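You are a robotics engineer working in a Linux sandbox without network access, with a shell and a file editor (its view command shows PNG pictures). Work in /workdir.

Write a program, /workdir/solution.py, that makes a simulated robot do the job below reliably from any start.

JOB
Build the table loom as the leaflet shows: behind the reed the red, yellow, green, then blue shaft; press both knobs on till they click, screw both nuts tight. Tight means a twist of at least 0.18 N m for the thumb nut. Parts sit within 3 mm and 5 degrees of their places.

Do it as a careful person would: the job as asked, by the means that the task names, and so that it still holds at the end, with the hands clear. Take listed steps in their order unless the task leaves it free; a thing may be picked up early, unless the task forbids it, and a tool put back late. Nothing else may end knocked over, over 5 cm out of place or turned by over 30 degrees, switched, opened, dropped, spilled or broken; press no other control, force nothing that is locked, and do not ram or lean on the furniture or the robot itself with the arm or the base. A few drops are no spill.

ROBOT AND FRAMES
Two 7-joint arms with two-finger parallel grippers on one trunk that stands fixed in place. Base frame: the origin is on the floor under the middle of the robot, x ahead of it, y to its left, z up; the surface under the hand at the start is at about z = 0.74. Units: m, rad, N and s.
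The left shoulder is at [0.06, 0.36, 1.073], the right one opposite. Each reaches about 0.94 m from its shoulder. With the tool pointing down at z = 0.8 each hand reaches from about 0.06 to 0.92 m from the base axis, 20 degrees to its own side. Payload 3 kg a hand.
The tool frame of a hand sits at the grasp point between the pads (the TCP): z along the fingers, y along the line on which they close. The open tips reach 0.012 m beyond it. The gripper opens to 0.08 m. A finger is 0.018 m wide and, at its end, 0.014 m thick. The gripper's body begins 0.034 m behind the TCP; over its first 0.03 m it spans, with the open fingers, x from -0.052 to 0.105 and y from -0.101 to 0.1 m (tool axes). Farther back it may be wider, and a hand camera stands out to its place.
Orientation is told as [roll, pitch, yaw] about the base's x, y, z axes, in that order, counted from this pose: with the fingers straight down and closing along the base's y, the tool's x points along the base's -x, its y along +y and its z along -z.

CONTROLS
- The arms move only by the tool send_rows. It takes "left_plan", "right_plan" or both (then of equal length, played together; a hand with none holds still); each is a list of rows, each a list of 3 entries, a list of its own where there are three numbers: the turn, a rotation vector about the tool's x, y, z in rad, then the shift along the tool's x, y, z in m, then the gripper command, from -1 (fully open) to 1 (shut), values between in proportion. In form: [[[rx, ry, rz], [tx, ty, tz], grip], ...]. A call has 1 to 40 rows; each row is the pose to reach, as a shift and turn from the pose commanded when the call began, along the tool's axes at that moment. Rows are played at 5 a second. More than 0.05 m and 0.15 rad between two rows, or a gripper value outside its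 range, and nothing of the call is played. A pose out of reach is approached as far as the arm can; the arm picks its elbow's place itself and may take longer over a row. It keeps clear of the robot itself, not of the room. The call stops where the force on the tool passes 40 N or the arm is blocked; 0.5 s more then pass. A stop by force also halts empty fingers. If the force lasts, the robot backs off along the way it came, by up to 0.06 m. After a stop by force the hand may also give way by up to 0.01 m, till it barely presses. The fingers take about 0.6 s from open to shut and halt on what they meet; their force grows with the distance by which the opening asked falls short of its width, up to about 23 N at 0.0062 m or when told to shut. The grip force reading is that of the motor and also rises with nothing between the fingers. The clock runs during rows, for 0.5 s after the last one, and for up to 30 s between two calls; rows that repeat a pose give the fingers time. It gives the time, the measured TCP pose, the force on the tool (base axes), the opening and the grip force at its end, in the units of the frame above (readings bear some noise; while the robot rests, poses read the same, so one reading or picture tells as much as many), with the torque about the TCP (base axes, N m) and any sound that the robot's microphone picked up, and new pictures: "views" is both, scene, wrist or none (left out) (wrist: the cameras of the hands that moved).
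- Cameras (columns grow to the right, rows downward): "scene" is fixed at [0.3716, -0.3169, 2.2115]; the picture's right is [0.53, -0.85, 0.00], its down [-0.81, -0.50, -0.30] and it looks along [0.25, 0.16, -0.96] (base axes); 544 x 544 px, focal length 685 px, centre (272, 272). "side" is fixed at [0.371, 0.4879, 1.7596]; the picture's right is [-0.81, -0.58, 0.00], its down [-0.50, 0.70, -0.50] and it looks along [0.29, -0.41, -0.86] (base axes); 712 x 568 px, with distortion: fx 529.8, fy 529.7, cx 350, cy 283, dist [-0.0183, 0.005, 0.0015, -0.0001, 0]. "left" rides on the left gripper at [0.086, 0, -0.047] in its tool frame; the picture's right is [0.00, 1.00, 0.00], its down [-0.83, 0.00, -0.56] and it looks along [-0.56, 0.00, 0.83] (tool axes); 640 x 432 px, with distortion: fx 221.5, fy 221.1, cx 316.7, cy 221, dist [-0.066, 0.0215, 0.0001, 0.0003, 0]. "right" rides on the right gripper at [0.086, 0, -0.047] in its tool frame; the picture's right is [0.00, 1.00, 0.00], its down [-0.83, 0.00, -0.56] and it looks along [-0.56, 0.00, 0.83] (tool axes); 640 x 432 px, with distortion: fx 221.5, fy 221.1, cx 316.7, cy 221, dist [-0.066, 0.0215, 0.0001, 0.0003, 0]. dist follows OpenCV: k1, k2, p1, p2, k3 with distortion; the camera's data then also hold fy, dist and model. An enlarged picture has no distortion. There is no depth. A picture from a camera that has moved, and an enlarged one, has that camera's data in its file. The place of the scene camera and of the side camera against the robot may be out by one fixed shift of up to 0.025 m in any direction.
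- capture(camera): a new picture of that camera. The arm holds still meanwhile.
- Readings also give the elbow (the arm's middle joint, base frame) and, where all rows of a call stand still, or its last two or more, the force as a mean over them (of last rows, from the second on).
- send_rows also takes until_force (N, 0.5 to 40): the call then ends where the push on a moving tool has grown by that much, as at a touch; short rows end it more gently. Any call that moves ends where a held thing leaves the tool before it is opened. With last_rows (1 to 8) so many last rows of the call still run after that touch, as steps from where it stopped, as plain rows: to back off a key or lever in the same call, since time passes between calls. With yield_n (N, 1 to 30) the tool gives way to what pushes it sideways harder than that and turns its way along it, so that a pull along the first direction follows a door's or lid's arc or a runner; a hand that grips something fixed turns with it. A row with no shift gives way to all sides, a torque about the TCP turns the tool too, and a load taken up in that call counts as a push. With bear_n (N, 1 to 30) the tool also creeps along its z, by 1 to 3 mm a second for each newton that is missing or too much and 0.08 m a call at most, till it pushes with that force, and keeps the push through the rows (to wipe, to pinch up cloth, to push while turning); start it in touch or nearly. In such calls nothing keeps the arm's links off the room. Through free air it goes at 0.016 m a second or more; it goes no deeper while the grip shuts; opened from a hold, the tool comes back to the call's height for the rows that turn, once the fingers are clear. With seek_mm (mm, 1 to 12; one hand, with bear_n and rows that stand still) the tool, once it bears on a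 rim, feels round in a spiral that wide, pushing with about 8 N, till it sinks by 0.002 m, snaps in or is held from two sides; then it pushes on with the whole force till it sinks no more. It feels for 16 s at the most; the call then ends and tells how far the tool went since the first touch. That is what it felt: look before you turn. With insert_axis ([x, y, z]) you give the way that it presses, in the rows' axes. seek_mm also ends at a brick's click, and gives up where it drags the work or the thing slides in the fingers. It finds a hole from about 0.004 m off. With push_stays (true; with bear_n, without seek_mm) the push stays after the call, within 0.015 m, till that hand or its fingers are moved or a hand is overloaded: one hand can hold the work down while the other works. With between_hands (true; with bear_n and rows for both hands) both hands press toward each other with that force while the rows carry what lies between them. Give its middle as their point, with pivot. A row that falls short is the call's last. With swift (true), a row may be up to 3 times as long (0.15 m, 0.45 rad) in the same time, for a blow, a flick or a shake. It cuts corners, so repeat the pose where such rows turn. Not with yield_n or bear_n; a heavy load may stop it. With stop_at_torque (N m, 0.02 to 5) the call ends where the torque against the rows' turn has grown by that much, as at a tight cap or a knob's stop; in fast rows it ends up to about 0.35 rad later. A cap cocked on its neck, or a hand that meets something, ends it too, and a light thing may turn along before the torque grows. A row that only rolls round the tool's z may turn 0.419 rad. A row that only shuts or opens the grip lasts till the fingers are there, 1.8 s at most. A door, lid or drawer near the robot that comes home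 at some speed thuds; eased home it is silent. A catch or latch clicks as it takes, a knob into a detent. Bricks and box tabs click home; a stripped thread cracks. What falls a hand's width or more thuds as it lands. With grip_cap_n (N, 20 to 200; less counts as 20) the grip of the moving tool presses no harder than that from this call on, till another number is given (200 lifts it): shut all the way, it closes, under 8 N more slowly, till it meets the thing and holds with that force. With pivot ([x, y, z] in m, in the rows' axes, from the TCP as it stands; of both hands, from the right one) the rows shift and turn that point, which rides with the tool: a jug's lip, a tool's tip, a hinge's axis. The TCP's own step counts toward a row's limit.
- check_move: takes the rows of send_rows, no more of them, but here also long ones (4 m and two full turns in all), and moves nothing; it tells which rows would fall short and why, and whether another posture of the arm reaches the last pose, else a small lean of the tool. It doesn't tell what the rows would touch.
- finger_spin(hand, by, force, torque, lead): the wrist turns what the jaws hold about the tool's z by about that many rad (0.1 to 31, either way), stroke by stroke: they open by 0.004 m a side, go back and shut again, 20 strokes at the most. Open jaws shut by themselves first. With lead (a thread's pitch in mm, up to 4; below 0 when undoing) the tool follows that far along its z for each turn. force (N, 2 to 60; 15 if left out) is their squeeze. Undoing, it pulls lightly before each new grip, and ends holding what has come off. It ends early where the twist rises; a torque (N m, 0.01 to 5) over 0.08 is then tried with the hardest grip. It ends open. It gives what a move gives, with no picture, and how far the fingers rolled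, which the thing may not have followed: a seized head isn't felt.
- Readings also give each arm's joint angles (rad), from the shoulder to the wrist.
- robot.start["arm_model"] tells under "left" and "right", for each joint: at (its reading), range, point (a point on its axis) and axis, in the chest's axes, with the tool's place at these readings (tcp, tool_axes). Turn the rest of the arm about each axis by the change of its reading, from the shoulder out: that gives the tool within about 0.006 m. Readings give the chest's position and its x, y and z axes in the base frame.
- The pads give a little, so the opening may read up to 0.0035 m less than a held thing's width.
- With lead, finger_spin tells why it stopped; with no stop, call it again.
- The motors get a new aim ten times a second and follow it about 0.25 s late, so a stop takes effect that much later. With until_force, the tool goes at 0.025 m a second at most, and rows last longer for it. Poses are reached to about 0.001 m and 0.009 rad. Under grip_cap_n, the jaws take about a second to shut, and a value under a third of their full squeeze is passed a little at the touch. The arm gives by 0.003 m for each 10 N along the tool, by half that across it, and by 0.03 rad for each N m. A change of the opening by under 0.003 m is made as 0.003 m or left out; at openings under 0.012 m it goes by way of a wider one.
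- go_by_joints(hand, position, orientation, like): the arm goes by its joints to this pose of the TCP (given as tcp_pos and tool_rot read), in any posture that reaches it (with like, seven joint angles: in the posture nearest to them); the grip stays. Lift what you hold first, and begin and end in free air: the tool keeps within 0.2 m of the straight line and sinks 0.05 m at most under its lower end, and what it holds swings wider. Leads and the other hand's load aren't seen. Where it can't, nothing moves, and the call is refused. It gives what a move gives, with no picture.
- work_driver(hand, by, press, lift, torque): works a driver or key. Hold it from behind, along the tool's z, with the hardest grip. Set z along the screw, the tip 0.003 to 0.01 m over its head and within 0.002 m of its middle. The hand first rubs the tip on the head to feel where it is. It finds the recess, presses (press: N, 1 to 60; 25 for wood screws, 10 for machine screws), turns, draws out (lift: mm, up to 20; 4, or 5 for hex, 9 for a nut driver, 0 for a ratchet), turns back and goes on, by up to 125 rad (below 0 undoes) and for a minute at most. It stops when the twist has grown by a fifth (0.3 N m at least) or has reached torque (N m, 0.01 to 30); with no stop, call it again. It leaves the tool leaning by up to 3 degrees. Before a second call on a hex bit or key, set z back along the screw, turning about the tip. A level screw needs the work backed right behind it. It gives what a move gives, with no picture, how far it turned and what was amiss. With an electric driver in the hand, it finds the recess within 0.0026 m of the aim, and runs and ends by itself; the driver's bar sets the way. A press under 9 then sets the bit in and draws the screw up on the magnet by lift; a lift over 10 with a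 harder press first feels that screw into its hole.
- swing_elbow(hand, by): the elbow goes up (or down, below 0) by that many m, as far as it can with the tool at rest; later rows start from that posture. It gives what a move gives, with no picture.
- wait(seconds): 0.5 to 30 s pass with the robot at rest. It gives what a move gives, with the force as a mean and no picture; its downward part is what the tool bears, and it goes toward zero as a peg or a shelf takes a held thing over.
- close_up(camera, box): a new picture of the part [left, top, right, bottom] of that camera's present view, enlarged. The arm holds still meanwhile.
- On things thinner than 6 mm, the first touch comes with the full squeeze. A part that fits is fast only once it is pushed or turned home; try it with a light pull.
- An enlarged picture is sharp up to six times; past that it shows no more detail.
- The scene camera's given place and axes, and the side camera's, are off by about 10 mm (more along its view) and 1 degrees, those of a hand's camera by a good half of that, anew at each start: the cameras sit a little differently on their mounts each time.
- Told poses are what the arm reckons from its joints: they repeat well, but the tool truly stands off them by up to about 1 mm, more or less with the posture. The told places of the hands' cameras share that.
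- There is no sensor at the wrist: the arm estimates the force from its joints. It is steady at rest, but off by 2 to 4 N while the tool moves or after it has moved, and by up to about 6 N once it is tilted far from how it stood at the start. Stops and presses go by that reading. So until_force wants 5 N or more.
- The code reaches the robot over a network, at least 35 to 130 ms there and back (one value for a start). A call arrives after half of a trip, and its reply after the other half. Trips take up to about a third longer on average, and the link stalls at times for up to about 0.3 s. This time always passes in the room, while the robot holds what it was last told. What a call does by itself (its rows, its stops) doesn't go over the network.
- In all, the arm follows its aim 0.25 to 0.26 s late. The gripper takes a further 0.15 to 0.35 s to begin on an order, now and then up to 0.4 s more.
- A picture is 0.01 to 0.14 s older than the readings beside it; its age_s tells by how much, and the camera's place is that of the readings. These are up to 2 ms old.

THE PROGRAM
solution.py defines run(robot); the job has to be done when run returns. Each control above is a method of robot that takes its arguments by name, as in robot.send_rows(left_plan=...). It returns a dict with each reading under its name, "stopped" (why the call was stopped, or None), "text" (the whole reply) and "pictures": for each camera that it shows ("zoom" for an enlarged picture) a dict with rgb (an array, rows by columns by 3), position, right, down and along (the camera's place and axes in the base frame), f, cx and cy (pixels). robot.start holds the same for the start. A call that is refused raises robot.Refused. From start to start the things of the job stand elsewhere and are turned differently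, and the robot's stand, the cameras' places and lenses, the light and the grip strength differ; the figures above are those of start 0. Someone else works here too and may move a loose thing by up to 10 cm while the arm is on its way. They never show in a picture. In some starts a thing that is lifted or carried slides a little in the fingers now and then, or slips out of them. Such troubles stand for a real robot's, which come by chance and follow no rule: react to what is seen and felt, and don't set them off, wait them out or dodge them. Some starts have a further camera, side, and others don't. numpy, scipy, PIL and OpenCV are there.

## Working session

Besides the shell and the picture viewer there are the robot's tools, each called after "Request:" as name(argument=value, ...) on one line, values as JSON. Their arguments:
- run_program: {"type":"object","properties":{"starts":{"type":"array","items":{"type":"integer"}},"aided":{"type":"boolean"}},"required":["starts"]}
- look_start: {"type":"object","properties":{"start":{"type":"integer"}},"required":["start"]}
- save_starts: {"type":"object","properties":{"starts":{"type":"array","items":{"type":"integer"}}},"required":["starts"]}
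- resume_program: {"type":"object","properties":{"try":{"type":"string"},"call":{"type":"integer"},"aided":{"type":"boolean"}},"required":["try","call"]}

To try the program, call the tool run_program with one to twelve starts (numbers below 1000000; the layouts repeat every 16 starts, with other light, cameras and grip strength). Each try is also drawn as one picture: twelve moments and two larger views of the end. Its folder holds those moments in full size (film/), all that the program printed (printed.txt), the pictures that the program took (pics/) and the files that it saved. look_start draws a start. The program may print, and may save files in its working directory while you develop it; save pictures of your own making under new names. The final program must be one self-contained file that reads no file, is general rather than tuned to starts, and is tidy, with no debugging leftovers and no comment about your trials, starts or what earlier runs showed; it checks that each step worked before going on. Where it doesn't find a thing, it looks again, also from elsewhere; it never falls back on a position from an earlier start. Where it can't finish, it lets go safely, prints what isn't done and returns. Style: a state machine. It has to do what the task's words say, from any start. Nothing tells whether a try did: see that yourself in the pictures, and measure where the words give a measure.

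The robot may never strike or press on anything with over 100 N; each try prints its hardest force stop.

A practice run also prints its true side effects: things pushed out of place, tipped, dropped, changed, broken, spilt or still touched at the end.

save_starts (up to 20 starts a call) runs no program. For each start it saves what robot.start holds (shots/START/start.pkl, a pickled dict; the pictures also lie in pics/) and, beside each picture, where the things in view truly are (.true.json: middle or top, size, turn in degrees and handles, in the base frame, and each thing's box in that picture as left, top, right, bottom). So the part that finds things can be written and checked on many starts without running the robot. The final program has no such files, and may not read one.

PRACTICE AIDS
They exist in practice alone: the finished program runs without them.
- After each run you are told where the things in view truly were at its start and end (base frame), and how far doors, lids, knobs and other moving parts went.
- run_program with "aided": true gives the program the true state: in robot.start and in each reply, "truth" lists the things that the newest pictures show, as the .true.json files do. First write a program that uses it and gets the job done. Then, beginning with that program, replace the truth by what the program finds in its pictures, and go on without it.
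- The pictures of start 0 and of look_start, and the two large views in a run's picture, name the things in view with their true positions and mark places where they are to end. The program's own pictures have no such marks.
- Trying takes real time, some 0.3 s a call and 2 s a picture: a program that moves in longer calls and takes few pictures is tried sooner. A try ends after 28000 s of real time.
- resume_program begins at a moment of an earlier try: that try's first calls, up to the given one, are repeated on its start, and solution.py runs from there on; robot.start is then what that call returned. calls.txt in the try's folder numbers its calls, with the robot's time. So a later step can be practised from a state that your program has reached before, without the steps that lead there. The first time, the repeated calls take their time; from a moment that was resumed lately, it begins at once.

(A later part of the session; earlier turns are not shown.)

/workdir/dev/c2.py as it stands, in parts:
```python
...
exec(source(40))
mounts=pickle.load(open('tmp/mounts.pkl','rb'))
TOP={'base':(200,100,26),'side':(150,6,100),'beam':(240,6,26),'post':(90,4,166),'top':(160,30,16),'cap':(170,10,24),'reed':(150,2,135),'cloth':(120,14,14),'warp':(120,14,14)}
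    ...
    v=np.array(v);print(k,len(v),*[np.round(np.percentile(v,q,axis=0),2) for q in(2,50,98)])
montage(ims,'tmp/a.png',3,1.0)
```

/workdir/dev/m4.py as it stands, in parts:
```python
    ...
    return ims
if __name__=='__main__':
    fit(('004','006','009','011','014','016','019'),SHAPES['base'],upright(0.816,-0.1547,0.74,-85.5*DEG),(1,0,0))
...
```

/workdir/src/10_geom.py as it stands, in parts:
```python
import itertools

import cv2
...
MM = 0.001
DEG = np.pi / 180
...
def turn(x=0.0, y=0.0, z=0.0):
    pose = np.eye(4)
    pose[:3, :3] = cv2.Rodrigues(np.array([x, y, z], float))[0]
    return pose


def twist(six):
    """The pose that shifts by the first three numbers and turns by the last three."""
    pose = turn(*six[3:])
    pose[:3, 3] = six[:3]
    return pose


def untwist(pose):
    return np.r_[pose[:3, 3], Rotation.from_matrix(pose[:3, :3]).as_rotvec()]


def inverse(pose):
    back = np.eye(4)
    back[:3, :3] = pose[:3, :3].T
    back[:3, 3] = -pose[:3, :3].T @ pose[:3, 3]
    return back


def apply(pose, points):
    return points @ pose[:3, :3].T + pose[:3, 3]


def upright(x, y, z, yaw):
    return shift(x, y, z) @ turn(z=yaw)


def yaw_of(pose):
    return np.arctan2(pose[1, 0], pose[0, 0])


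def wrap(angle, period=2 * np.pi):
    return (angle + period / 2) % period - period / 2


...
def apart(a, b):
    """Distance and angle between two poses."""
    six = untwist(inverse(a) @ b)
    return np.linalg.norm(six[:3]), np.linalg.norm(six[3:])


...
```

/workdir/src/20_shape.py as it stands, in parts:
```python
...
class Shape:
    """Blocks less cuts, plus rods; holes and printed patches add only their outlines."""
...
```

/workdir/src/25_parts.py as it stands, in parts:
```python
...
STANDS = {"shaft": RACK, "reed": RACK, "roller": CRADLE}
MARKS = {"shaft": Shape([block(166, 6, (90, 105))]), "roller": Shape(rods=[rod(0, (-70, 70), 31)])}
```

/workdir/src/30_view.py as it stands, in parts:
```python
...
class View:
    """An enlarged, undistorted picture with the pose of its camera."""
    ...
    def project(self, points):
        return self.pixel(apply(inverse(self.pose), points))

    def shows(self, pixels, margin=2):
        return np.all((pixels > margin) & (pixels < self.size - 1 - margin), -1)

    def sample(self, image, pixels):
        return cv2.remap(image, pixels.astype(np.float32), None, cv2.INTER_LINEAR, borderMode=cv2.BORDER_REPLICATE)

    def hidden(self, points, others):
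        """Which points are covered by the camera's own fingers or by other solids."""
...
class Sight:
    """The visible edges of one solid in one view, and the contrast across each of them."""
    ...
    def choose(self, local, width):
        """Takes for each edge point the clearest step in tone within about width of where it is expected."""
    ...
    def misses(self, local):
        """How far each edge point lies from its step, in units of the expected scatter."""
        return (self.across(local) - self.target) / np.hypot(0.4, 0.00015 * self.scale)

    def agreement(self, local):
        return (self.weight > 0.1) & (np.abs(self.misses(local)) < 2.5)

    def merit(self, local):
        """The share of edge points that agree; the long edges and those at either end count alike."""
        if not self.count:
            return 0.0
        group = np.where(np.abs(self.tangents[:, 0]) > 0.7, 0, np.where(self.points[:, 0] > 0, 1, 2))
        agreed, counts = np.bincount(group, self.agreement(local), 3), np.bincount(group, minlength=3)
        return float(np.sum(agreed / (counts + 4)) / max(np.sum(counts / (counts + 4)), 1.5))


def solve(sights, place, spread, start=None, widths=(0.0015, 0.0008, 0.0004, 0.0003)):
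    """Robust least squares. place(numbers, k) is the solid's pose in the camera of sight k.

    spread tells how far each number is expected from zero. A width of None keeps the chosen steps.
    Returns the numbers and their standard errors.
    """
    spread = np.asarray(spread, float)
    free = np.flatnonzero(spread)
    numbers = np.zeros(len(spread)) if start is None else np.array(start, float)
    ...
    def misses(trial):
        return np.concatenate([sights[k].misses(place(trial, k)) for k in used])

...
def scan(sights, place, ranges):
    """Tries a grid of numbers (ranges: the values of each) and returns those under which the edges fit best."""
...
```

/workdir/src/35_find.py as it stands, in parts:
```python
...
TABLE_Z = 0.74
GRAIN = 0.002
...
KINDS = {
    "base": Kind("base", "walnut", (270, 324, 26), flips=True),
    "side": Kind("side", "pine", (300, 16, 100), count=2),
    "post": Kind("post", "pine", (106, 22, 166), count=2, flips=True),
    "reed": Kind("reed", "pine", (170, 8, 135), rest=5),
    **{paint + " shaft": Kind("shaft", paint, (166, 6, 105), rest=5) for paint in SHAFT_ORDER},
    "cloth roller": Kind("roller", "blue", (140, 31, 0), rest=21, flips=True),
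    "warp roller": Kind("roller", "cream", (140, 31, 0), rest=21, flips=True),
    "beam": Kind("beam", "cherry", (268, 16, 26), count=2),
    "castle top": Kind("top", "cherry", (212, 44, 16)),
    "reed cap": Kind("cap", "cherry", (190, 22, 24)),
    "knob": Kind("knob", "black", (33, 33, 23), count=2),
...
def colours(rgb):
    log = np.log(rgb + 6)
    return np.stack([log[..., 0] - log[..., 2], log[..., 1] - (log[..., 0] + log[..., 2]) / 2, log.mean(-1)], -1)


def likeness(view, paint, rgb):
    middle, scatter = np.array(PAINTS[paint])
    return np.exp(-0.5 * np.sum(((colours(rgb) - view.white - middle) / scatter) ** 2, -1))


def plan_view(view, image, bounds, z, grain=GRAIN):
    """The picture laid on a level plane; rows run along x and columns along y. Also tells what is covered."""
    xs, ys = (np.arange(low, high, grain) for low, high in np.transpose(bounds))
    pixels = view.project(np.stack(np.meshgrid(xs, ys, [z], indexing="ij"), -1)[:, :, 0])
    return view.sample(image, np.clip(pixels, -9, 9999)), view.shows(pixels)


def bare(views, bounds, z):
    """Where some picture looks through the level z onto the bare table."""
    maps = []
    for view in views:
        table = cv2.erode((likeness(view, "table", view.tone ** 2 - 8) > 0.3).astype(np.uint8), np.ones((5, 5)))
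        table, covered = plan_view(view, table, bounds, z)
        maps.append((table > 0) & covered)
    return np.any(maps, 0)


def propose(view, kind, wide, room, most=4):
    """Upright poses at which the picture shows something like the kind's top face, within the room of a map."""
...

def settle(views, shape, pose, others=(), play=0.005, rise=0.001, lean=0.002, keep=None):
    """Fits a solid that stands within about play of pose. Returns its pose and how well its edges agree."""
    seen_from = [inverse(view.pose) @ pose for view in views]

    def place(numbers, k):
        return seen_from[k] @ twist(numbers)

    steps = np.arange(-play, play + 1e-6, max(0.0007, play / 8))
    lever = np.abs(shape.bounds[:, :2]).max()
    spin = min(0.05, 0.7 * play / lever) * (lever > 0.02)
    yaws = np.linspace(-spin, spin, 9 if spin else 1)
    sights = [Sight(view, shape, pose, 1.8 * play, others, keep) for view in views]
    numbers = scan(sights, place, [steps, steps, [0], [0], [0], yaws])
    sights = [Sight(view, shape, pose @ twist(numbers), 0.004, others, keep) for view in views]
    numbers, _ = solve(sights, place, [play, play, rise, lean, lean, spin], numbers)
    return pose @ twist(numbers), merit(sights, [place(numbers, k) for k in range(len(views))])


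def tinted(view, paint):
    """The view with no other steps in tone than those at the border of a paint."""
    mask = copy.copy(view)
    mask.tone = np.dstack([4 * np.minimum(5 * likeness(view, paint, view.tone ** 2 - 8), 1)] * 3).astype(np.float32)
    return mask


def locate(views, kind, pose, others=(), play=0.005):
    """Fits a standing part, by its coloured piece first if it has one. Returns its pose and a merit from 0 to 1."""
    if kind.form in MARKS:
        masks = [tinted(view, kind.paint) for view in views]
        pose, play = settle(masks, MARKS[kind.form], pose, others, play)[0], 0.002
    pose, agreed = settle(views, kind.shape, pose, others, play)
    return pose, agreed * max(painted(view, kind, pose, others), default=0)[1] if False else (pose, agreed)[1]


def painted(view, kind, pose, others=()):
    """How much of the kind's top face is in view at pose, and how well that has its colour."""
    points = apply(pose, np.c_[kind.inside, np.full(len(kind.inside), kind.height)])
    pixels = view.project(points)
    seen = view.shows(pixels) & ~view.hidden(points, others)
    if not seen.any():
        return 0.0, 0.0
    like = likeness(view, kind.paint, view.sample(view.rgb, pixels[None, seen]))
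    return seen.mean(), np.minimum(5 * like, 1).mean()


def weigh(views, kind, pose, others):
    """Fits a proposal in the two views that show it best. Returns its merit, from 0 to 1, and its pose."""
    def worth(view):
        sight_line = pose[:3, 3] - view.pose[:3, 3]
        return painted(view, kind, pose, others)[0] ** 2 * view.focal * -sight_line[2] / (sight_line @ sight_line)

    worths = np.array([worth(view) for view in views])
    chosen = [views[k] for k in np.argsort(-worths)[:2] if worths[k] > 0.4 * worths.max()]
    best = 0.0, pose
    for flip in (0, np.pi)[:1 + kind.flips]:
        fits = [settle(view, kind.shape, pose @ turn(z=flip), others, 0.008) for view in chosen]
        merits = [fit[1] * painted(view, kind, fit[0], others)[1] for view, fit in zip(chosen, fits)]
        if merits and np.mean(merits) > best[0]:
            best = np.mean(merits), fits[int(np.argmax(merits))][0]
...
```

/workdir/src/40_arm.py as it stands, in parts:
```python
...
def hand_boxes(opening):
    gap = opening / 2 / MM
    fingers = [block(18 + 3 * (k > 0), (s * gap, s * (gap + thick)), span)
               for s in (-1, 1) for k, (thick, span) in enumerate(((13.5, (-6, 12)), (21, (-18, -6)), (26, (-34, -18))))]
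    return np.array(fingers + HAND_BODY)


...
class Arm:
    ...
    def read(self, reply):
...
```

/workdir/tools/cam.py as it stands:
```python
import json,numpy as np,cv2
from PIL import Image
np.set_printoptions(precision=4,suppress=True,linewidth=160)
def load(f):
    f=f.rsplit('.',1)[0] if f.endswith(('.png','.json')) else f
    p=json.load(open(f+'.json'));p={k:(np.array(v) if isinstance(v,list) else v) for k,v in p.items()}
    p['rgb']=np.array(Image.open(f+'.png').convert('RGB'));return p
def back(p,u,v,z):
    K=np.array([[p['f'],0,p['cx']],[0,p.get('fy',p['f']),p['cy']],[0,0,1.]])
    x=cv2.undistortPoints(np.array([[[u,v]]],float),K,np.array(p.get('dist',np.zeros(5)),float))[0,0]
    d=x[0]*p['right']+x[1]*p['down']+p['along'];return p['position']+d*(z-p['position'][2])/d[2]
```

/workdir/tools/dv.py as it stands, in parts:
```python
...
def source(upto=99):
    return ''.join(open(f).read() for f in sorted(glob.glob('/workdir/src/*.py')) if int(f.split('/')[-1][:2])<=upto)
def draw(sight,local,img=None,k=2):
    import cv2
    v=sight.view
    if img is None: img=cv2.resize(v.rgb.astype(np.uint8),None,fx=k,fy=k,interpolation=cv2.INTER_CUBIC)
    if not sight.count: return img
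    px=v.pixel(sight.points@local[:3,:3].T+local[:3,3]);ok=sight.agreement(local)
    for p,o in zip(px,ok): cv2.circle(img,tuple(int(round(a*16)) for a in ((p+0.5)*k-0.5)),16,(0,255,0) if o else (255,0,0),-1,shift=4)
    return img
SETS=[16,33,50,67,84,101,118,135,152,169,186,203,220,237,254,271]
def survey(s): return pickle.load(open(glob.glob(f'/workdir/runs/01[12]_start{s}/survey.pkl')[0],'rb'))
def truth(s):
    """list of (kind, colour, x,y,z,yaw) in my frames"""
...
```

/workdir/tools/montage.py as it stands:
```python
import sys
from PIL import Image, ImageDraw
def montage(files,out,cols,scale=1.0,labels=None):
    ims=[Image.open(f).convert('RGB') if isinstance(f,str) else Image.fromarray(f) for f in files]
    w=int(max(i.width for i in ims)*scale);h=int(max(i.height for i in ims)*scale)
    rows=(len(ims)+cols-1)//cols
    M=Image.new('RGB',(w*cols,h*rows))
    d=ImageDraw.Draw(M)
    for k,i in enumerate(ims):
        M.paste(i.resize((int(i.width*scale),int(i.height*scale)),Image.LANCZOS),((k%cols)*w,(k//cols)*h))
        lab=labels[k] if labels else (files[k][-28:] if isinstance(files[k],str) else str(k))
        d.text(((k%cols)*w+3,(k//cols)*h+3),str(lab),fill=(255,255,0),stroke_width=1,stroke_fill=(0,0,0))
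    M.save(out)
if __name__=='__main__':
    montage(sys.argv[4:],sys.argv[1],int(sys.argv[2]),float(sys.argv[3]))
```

```bash
cd /workdir; python - <<'EOF'
p='/workdir/src/30_view.py'
s=open(p).read()
old=s[s.index('    def agreement(self, local):'):s.index('def solve(')]
new='''    def agreement(self, local):
        return (self.weight > 0.1) & (np.abs(self.misses(local)) < 2.5)


def agreed_share(sights, place, numbers):
    """The share of edge points that lie on a step in tone; the long edges and those at either end count alike."""
    agreed, counts = np.zeros((2, 3))
    for k, sight in enumerate(sights):
        if sight.count:
            group = np.where(np.abs(sight.tangents[:, 0]) > 0.7, 0, np.where(sight.points[:, 0] > 0, 1, 2))
            agreed += np.bincount(group, sight.agreement(place(numbers, k)), 3)
            counts += np.bincount(group, minlength=3)
    return float(np.sum(agreed / (counts + 4)) / max(np.sum(counts / (counts + 4)), 1.5))


'''
s=s.replace(old,new)
s+='''def settle(views, shape, pose, others=(), play=0.005, rise=0.001, lean=0.002, keep=None):
    """Fits a solid that stands within about play of pose. Returns its pose and how well its edges agree."""
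    seen_from = [inverse(view.pose) @ pose for view in views]

    def place(numbers, k):
        return seen_from[k] @ twist(numbers)

    steps = np.arange(-play, play + 1e-6, max(0.0007, play / 8))
    lever = np.abs(shape.bounds[:, :2]).max()
    spin = min(0.05, 0.7 * play / lever) * (lever > 0.02)
    yaws = np.linspace(-spin, spin, 9 if spin else 1)
    sights = [Sight(view, shape, pose, 1.8 * play, others, keep) for view in views]
    numbers = scan(sights, place, [steps, steps, [0], [0], [0], yaws])
    sights = [Sight(view, shape, pose @ twist(numbers), 0.004, others, keep) for view in views]
    numbers, _ = solve(sights, place, [play, play, rise, lean, lean, spin], numbers)
    return pose @ twist(numbers), agreed_share(sights, place, numbers)


def calibrate(views, shape, pose):
    """Finds how a hand's camera sits on its mount, from several views of one solid. Returns mount, pose, merit."""
    sights = []
    for view in views:
        local = inverse(view.told) @ pose

        def alone(numbers, _):
            return local @ twist(numbers)

        across, rise, yaws = np.arange(-14, 15) * MM, np.arange(-12, 13, 3) * MM, np.arange(-3, 4) * 0.5 * DEG
        numbers = scan([Sight(view, shape, pose, 0.025)], alone, [across, across, rise, [0], [0], yaws])
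        for _ in range(2):
            sight = Sight(view, shape, pose @ twist(numbers), 0.005)
            numbers, _ = solve([sight], alone, [0.01] * 3 + [0.02] * 3, numbers, (0.003, 0.002, 0.001, 0.0005))
        sights.append(sight)

    def place(numbers, k):
        return inverse(views[k].told @ twist(numbers[:6])) @ pose @ twist(numbers[6:])

    spread = [0.006] * 3 + [0.01] * 3 + [0.01, 0.01, 0.0005, 0.0005, 0.0005, 0.02]
    numbers, _ = solve(sights, place, spread, widths=(None, None, None, 0.001, 0.0005, 0.0003))
    worst = min(sight.agreement(place(numbers, k)).mean() if sight.count else 0 for k, sight in enumerate(sights))
    return twist(numbers[:6]), pose @ twist(numbers[6:]), worst


'''
open(p,'w').write(s)

p='/workdir/src/35_find.py'
s=open(p).read()
s=s[:s.index('def settle(')]+'''def tinted(view, paint):
    """The view with no other steps in tone than those at the border of a paint."""
    mask = copy.copy(view)
    mask.tone = np.dstack([2 * np.minimum(5 * likeness(view, paint, view.tone ** 2 - 8), 1)] * 3).astype(np.float32)
    return mask


def painted(view, kind, pose, others=()):
    """How much of the kind's top face is in view at pose, and how well that has its colour."""
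    points = apply(pose, np.c_[kind.inside, np.full(len(kind.inside), kind.height)])
    pixels = view.project(points)
    seen = view.shows(pixels) & ~view.hidden(points, others)
    if not seen.any():
        return 0.0, 0.0
    like = likeness(view, kind.paint, view.sample(view.rgb, pixels[None, seen]))
    return seen.mean(), np.minimum(5 * like, 1).mean()


def locate(views, kind, pose, others=(), play=0.005, **freedom):
    """Fits a part, by its coloured piece first if it has one. Returns its pose and a merit from 0 to 1."""
    if kind.form in MARKS and play > 0.002:
        masks = [tinted(view, kind.paint) for view in views]
        pose, play = settle(masks, MARKS[kind.form], pose, others, play)[0], 0.002
    pose, agreed = settle(views, kind.shape, pose, others, play, **freedom)
    return pose, agreed * max(painted(view, kind, pose, others) for view in views)[1]


def weigh(views, kind, pose, others):
    """Fits a proposal in the two views that show it best. Returns its merit, from 0 to 1, and its pose."""
    def worth(view):
        sight_line = pose[:3, 3] - view.pose[:3, 3]
        return painted(view, kind, pose, others)[0] ** 2 * view.focal * -sight_line[2] / (sight_line @ sight_line)

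    worths = np.array([worth(view) for view in views])
    chosen = [views[k] for k in np.argsort(-worths)[:2] if worths[k] > 0.4 * worths.max()]
    best = 0.0, pose
    for flip in (0, np.pi)[:1 + kind.flips]:
        fits = [locate([view], kind, pose @ turn(z=flip), others, 0.008) for view in chosen]
        merits = [fit[1] for fit in fits]
        if merits and np.mean(merits) > best[0]:
            best = np.mean(merits), fits[int(np.argmax(merits))][0]
    return best


def footprint(shape, pose, origin, grain=GRAIN):
    """The outline of a solid from above, in the cells of a plan view."""
    return cv2.convexHull(np.rint((apply(pose, shape.corners)[:, 1::-1] - origin[::-1]) / grain).astype(np.int32))


def candidates(views, kind, bounds, others=()):
    """All likely poses of a kind with their merits, best first."""
    wide = np.array(bounds) + [[-kind.margin], [kind.margin]]
    levels = {"post": (0.05, 0.5, 0.95), "side": (0.1, 0.6), "knob": ()}.get(kind.form, (0.95,))
    room = np.ones(plan_view(views[0], views[0].tone, wide, 0)[1].shape, np.uint8)
    for level in levels:
        room[bare(views, wide, kind.rest + level * kind.height)] = 0
    for shape, pose in others:
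        if shape is not STANDS.get(kind.form):
            cv2.fillConvexPoly(room, footprint(shape, pose, wide[0]), 0)
    proposals = sorted((p for view in views for p in propose(view, kind, wide, room > 0)), key=lambda p: -p[0])
    tried = []
    for score, pose in proposals:
        if len(tried) < 3 + 2 * kind.count and all(apart(pose, known)[0] > 0.008 for known in tried):
            tried.append(pose)
    return sorted((weigh(views, kind, pose, others) for pose in tried), key=lambda c: -c[0])


def table_white(view):
    """The colour of the table top, which is the bluest large thing under the camera."""
    below = view.pose[:2, 3]
    rgb, covered = plan_view(view, view.rgb, [below + (0.03, -0.45), below + (0.45, 0.45)], TABLE_Z, 0.01)
    found = colours(rgb[covered])
    return np.median(found[found[:, 0] < np.percentile(found[:, 0], 40)], 0)


def table_bounds(views):
    """The near and far corner of the table top."""
    area, grain = np.array([(0.2, -1.3), (1.3, 1.3)]), 0.004
    top = cv2.morphologyEx(bare(views, area, TABLE_Z, grain).astype(np.uint8), cv2.MORPH_OPEN, np.ones((3, 3)))
    _, labels, sizes, _ = cv2.connectedComponentsWithStats(cv2.dilate(top, np.ones((9, 9))))
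    top = (top > 0) & (labels == 1 + sizes[1:, cv2.CC_STAT_AREA].argmax())
    front = int(np.median(top.argmax(0)[top.any(0)]))
    strip = np.flatnonzero(top[front:front + 25].mean(0) > 0.4)
    return area[0] + grain * np.array([(front, strip[0]), (np.flatnonzero(top.any(1))[-1], strip[-1])])


'''
s=s.replace('def bare(views, bounds, z):','def bare(views, bounds, z, grain=GRAIN):').replace('table, covered = plan_view(view, table, bounds, z)','table, covered = plan_view(view, table, bounds, z, grain)')
open(p,'w').write(s)
p='/workdir/src/10_geom.py'
s=open(p).read()
s=s.replace('import itertools\n','import copy\nimport itertools\n')
open(p,'w').write(s)
EOF
cat > dev/f1.py <<'EOF'
import sys;sys.path.insert(0,'tools')
from dv import *
exec(source(40))
import time
mounts=pickle.load(open('tmp/mounts.pkl','rb'))
def views_of(s,tags=('over','near'),cal=True):
    out=[];white={}
    for v in survey(s)['views']:
        V=View(v['pic'],mounts[s,v['hand']] if cal else None)
        if v['hand'] not in white: white[v['hand']]=table_white(V)
        if v['tag'] not in tags: continue
        V.own=[(Shape(list(hand_boxes(v['width'])[:7])),v['tool'])]
        V.white=white[v['hand']]
        out.append(V)
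    return out
NAME={'base':'base','post':'post','side':'side','reed':'reed','beam':'beam','castle top':'top','reed cap':'cap','cloth roller':'cloth','warp roller':'warp'}
if __name__=='__main__':
  for s in [SETS[int(a)] for a in sys.argv[1:]]:
    views=views_of(s);T=truth(s);others=[];t0=time.time();line=[];found=[]
    tb=table_bounds(views_of(s,('wide','near','over')));yc=T[[t[0] for t in T].index("reed")][2]
    print('  table',tb[:,0],tb[:,1]-yc,'uncal wide',(table_bounds(views_of(s,('wide',),False))-[0,yc]).T.ravel())
    c=candidates(views_of(s,('wide','near'),False)[:4],KINDS['base'],tb);b=[t for t in T if t[0]=='base'][0]
    print('  base',[(round(m,2),np.round(untwist(inverse(upright(*b[1:]))@p)[[0,1,5]]*1e3).tolist()) for m,p in c[:3]])
    for name,kind in KINDS.items():
        c=candidates(views,kind,tb,others);k=NAME.get(name,name.split()[0])
        good=[];bad=[]
        for m,p in c:
            e=[(np.hypot(p[0,3]-t[1],p[1,3]-t[2])*1e3,abs(wrap(yaw_of(p)-t[4],2*np.pi if kind.flips else np.pi))/DEG) for t in T if t[0]==k]
            if e and min(e)[0]<4 and min(e)[1]<2:
                if all(apart(p,q)[0]>0.01 for _,q in good): good.append((m,p))
            elif not e and len(good)<2 and all(apart(p,q)[0]>0.01 for _,q in good): good.append((m,p))
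            elif all(apart(p,q)[0]>0.02 for _,q in good): bad.append(m)
        others+=[(kind.shape,p) for m,p in good]+[(STANDS[kind.form],p) for m,p in good if kind.form in STANDS]
        found+=[(name,m,p) for m,p in good]
        line.append('%s%s %s/%.0f'%('!!' if len(good)<kind.count else '',k,','.join('%.0f'%(100*m) for m,_ in good),100*max(bad+[0])))
    print(s,'%.0fs'%(time.time()-t0),' '.join(line),flush=True)
    pickle.dump((tb,found),open(f'tmp/found{s}.pkl','wb'))
EOF
export OMP_NUM_THREADS=1; (python dev/f1.py 0 1 2 3 4 5 6 7 > tmp/o1 2>&1 &) ; python dev/f1.py 8 9 10 11 12 13 14 15 > tmp/o2 2>&1; sleep 15; cat tmp/o1 tmp/o2
```

```text
  table [0.516 1.296] [-0.4    0.984] uncal wide [ 0.524  1.296 -0.392  0.988]
  base [(np.float64(0.76), [7.0, -6.0, 12.0]), (np.float64(0.52), [1.0, -5.0, 6.0]), (np.float64(0.34), [29.0, -6.0, 14.0])]
16 34s base 76/51 side 83,81/38 post 85,79/32 reed 66/29 red 66/54 yellow 65/49 green 67/40 blue 66/0 cloth 77/24 warp 82/32 beam 92,55/30 top 98/17 cap 94/39 knob 73,67/43 nut 63,61/59
  table [0.516 1.296] [-0.404  0.984] uncal wide [ 0.508  1.296 -0.408  0.984]
  base [(np.float64(0.56), [6.0, -8.0, -14.0]), (np.float64(0.52), [-7.0, 4.0, -9.0]), (np.float64(0.5), [-7.0, -2.0, -10.0])]
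33 31s base 75/53 side 82,73/57 post 82,82/48 reed 69/16 red 72/52 yellow 60/69 green 63/0 blue 71/26 cloth 87/34 warp 86/37 beam 76,67/22 top 92/0 cap 100/0 knob 58,44/36 nut 65,53/2
  table [0.516 1.296] [-0.404  0.984] uncal wide [ 0.508  1.296 -0.384  0.984]
  base [(np.float64(0.88), [6.0, -9.0, 2.0]), (np.float64(0.67), [6.0, -9.0, 2.0]), (np.float64(0.42), [-17.0, -9.0, 3.0])]
50 31s base 82/46 side 81,68/52 post 87,82/26 reed 70/43 red 70/42 yellow 73/58 green 74/52 blue 68/17 cloth 73/31 warp 87/42 beam 82,80/17 top 99/0 cap 91/22 knob 73,56/45 nut 66,63/1
  table [0.512 1.296] [-0.402  0.982] uncal wide [ 0.508  1.296 -0.398  0.978]
  base [(np.float64(0.88), [-3.0, -9.0, 5.0]), (np.float64(0.57), [-3.0, 3.0, -3138.0]), (np.float64(0.38), [-3.0, 52.0, -3138.0])]
67 32s base 85/57 side 87,74/36 post 91,83/36 reed 70/33 red 69/54 yellow 74/56 green 67/41 blue 71/54 cloth 82/17 warp 82/39 beam 77,56/32 top 89/0 cap 76/28 knob 71,69/53 nut 65,63/2
  table [0.516 1.296] [-0.404  0.984] uncal wide [ 0.516  1.28  -0.388  0.98 ]
  base [(np.float64(0.65), [6.0, 1.0, -11.0]), (np.float64(0.64), [6.0, 1.0, -11.0]), (np.float64(0.48), [5.0, 22.0, 3130.0])]
84 33s base 84/58 side 68,67/44 post 88,83/23 reed 65/35 red 65/44 yellow 75/43 green 72/38 blue 71/16 cloth 85/41 warp 88/42 beam 84,76/22 top 94/23 cap 87/21 knob 65,63/38 nut 63,62/1
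  table [0.516 1.292] [-0.402  0.982] uncal wide [ 0.516  1.296 -0.398  0.986]
  base [(np.float64(0.78), [1.0, -1.0, 17.0]), (np.float64(0.53), [1.0, 10.0, -3125.0]), (np.float64(0.34), [-21.0, -1.0, 17.0])]
101 32s base 79/39 side 72,70/42 post 84,81/23 reed 67/45 red 69/42 yellow 68/52 green 72/0 blue 62/25 cloth 82/21 warp 82/44 beam 76,75/22 top 98/20 cap 90/27 knob 54,45/36 nut 76,64/5
  table [0.516 1.296] [-0.402  0.986] uncal wide [ 0.512  1.296 -0.398  0.99 ]
  base [(np.float64(0.84), [3.0, -2.0, -5.0]), (np.float64(0.65), [3.0, 10.0, 3137.0]), (np.float64(0.59), [3.0, 25.0, 3137.0])]
118 32s base 82/54 side 79,68/36 post 84,72/46 reed 69/21 red 70/51 yellow 73/52 green 71/0 blue 79/13 cloth 87/38 warp 87/31 beam 91,77/27 top 92/13 cap 97/40 knob 52,38/35 nut 73,69/21
  table [0.516 1.296] [-0.4   0.98] uncal wide [ 0.524  1.296 -0.38   0.968]
  base [(np.float64(0.79), [-6.0, 8.0, 2.0]), (np.float64(0.79), [-6.0, 8.0, 2.0]), (np.float64(0.49), [-5.0, 71.0, -3141.0])]
135 33s base 77/53 side 71,68/30 post 83,81/22 reed 67/26 red 69/46 yellow 73/52 green 63/37 blue 73/8 cloth 82/20 warp 84/39 beam 92,65/46 top 89/0 cap 90/42 knob 65,64/38 nut 69,60/32
  table [0.516 1.296] [-0.4    0.984] uncal wide [ 0.512  1.292 -0.396  0.976]
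  base [(np.float64(0.79), [5.0, 5.0, 5.0]), (np.float64(0.79), [5.0, 5.0, 5.0]), (np.float64(0.61), [5.0, 5.0, 5.0])]
152 33s base 76/52 side 72,70/59 post 81,81/26 reed 75/42 red 73/53 yellow 70/59 green 66/39 blue 74/11 cloth 83/20 warp 88/42 beam 90,70/30 top 78/19 cap 90/25 knob 81,51/51 nut 62,57/4
  table [0.516 1.296] [-0.402  0.986] uncal wide [ 0.512  1.296 -0.422  0.99 ]
  base [(np.float64(0.79), [9.0, 11.0, 7.0]), (np.float64(0.63), [9.0, 4.0, 5.0]), (np.float64(0.47), [9.0, 19.0, 5.0])]
169 32s base 84/35 side 78,74/38 post 77,75/31 reed 73/31 red 64/43 yellow 77/58 green 74/52 blue 80/22 cloth 87/33 warp 83/40 beam 82,71/26 top 93/39 cap 93/26 knob 62,57/31 nut 69,55/34
  table [0.516 1.296] [-0.404  0.984] uncal wide [ 0.516  1.296 -0.4    0.976]
  base [(np.float64(0.55), [-0.0, 0.0, 8.0]), (np.float64(0.53), [-0.0, 0.0, 8.0]), (np.float64(0.41), [-0.0, 9.0, 8.0])]
186 32s base 80/40 side 77,73/0 post 89,82/29 reed 71/39 red 74/52 yellow 71/73 green 74/54 blue 82/0 cloth 85/37 warp 88/43 beam 73,65/23 top 87/0 cap 81/32 knob 71,59/45 nut 59,56/0
  table [0.516 1.296] [-0.4    0.984] uncal wide [ 0.52   1.272 -0.388  0.988]
  base [(np.float64(0.28), [-26.0, 7.0, 1570.0]), (np.float64(0.28), [8.0, 7.0, 1583.0]), (np.float64(0.26), [46.0, 20.0, -1556.0])]
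203 33s base 81/51 side 76,75/44 post 80,70/25 reed 67/21 red 72/51 yellow 75/29 green 67/43 blue 80/0 cloth 66/34 warp 76/40 beam 93,65/20 top 90/0 cap 83/30 knob 73,62/48 nut 81,60/58
  table [0.516 1.296] [-0.402  0.982] uncal wide [ 0.512  1.284 -0.386  0.982]
  base [(np.float64(0.45), [2.0, 4.0, -4.0]), (np.float64(0.41), [-11.0, -7.0, 7.0]), (np.float64(0.31), [-32.0, 26.0, 1566.0])]
220 34s base 81/40 side 72,67/36 post 87,84/45 reed 75/23 red 71/52 yellow 71/0 green 69/0 blue 73/57 cloth 84/24 warp 86/39 beam 78,76/20 top 95/18 cap 88/28 knob 71,65/53 nut 79,66/1
  table [0.516 1.292] [-0.4    0.984] uncal wide [ 0.52   1.296 -0.408  0.976]
  base [(np.float64(0.83), [1.0, 2.0, -0.0]), (np.float64(0.57), [-3.0, 30.0, -3132.0]), (np.float64(0.57), [-3.0, 30.0, -3132.0])]
237 32s base 82/55 side 74,68/45 post 87,82/52 reed 75/35 red 71/45 yellow 68/55 green 78/50 blue 80/28 cloth 86/27 warp 88/38 beam 88,51/25 top 93/0 cap 91/30 knob 64,52/50 nut 71,61/60
  table [0.516 1.296] [-0.4    0.984] uncal wide [ 0.516  1.296 -0.388  0.976]
  base [(np.float64(0.83), [-5.0, 1.0, -16.0]), (np.float64(0.64), [2.0, -0.0, -12.0]), (np.float64(0.6), [-4.0, 29.0, 3126.0])]
254 33s base 84/57 side 76,73/51 post 83,77/51 reed 70/22 red 77/52 yellow 76/50 green 75/52 blue 81/50 cloth 83/32 warp 87/40 beam 79,68/21 top 95/46 cap 57/38 knob 81,61/52 nut 76,54/31
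  table [0.516 1.296] [-0.4    0.984] uncal wide [ 0.524  1.296 -0.384  0.98 ]
  base [(np.float64(0.79), [-2.0, 10.0, 6.0]), (np.float64(0.43), [-2.0, 15.0, 6.0]), (np.float64(0.38), [-2.0, 79.0, -3136.0])]
271 32s base 79/52 side 64,64/47 post 84,81/21 reed 71/23 red 66/39 yellow 69/49 green 57/46 blue 76/0 cloth 75/28 warp 80/38 beam 81,71/31 top 87/2 cap 99/44 knob 74,74/40 nut 81,54/48
```

```bash
cd /workdir; cat > dev/f2.py <<'EOF'
import sys;sys.path.insert(0,'tools');sys.path.insert(0,'dev')
from f1 import *
tiles=[]
for a in sys.argv[1:]:
    s,name=a.split(':');s=int(s);tb,found=pickle.load(open(f'tmp/found{s}.pkl','rb'));views=views_of(s);kind=KINDS[name];tb[1,0]=1.0
    others=[]
    for n,m,p in found:
        if n==name: break
        others.append((KINDS[n].shape,p))
        if KINDS[n].form in STANDS: others.append((STANDS[KINDS[n].form],p))
    c=candidates(views,kind,tb,others);shown=[]
    for m,p in c:
        if any(apart(p,q)[0]<0.01 for q in shown) or len(shown)>=kind.count+1: continue
        shown.append(p);print(a,round(m,2),p[:3,3],round(yaw_of(p)/DEG))
        v=max(views,key=lambda v:painted(v,kind,p,others)[0]**2*v.focal*(v.pose[2,3]-p[2,3])/np.sum((v.pose[:3,3]-p[:3,3])**2))
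        S=Sight(v,kind.shape,p,0.003,others);L=inverse(v.pose)@p;S.choose(L,0.0004)
        img=draw(S,L,k=4);c0=v.project(apply(p,kind.shape.corners))*4;mid=c0.mean(0);r=int(np.abs(c0-mid).max()*1.3)+30
        img=cv2.getRectSubPix(img,(2*r,2*r),tuple(mid.astype(float)));img=cv2.resize(img,(300,300),interpolation=cv2.INTER_AREA)
        cv2.putText(img,'%s %.2f'%(a,m),(3,14),0,0.5,(255,255,0));tiles.append(img)
while len(tiles)%6: tiles.append(tiles[0]*0)
Image.fromarray(np.vstack([np.hstack(tiles[i:i+6]) for i in range(0,len(tiles),6)])).save('tmp/a.png')
EOF
OMP_NUM_THREADS=1 python dev/f2.py 16:nut 237:nut 203:nut 118:knob 152:knob 237:knob "33:yellow shaft" "186:yellow shaft" 152:side
```

```text
16:nut 0.63 [0.581  0.2985 0.7399] 0
16:nut 0.59 [0.5683 0.1305 0.7399] 0
16:nut 0.02 [0.8178 0.3845 0.74  ] 0
237:nut 0.71 [0.6197 0.3102 0.7399] 0
237:nut 0.61 [0.5547 0.0798 0.74  ] 0
237:nut 0.04 [ 0.815  -0.4608  0.74  ] 0
203:nut 0.81 [0.6571 0.4998 0.7399] 0
203:nut 0.6 [0.6137 0.3022 0.7399] 0
203:nut 0.01 [0.715  0.4015 0.74  ] 0
118:knob 0.52 [ 0.58  -0.111  0.74 ] 0
118:knob 0.38 [ 0.774  -0.2809  0.74  ] 0
118:knob 0.35 [0.8967 0.183  0.74  ] 0
152:knob 0.81 [0.6437 0.319  0.74  ] 0
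152:knob 0.51 [ 0.8724 -0.1315  0.74  ] 0
152:knob 0.51 [0.6468 0.2421 0.74  ] 0
237:knob 0.64 [0.5676 0.1952 0.74  ] 0
237:knob 0.52 [ 0.5692 -0.0998  0.7399] 0
237:knob 0.5 [ 0.8249 -0.4528  0.74  ] 0
33:yellow shaft 0.69 [ 0.7562 -0.3274  0.7453] 90
33:yellow shaft 0.66 [ 0.7563 -0.3549  0.745 ] 91
186:yellow shaft 0.73 [ 0.7557 -0.328   0.7454] 90
186:yellow shaft 0.71 [ 0.7559 -0.34    0.7451] 90
152:side 0.72 [0.8244 0.575  0.739 ] 4
152:side 0.7 [0.8041 0.502  0.7387] 7
152:side 0.59 [0.7809 0.5723 0.7401] 4
```

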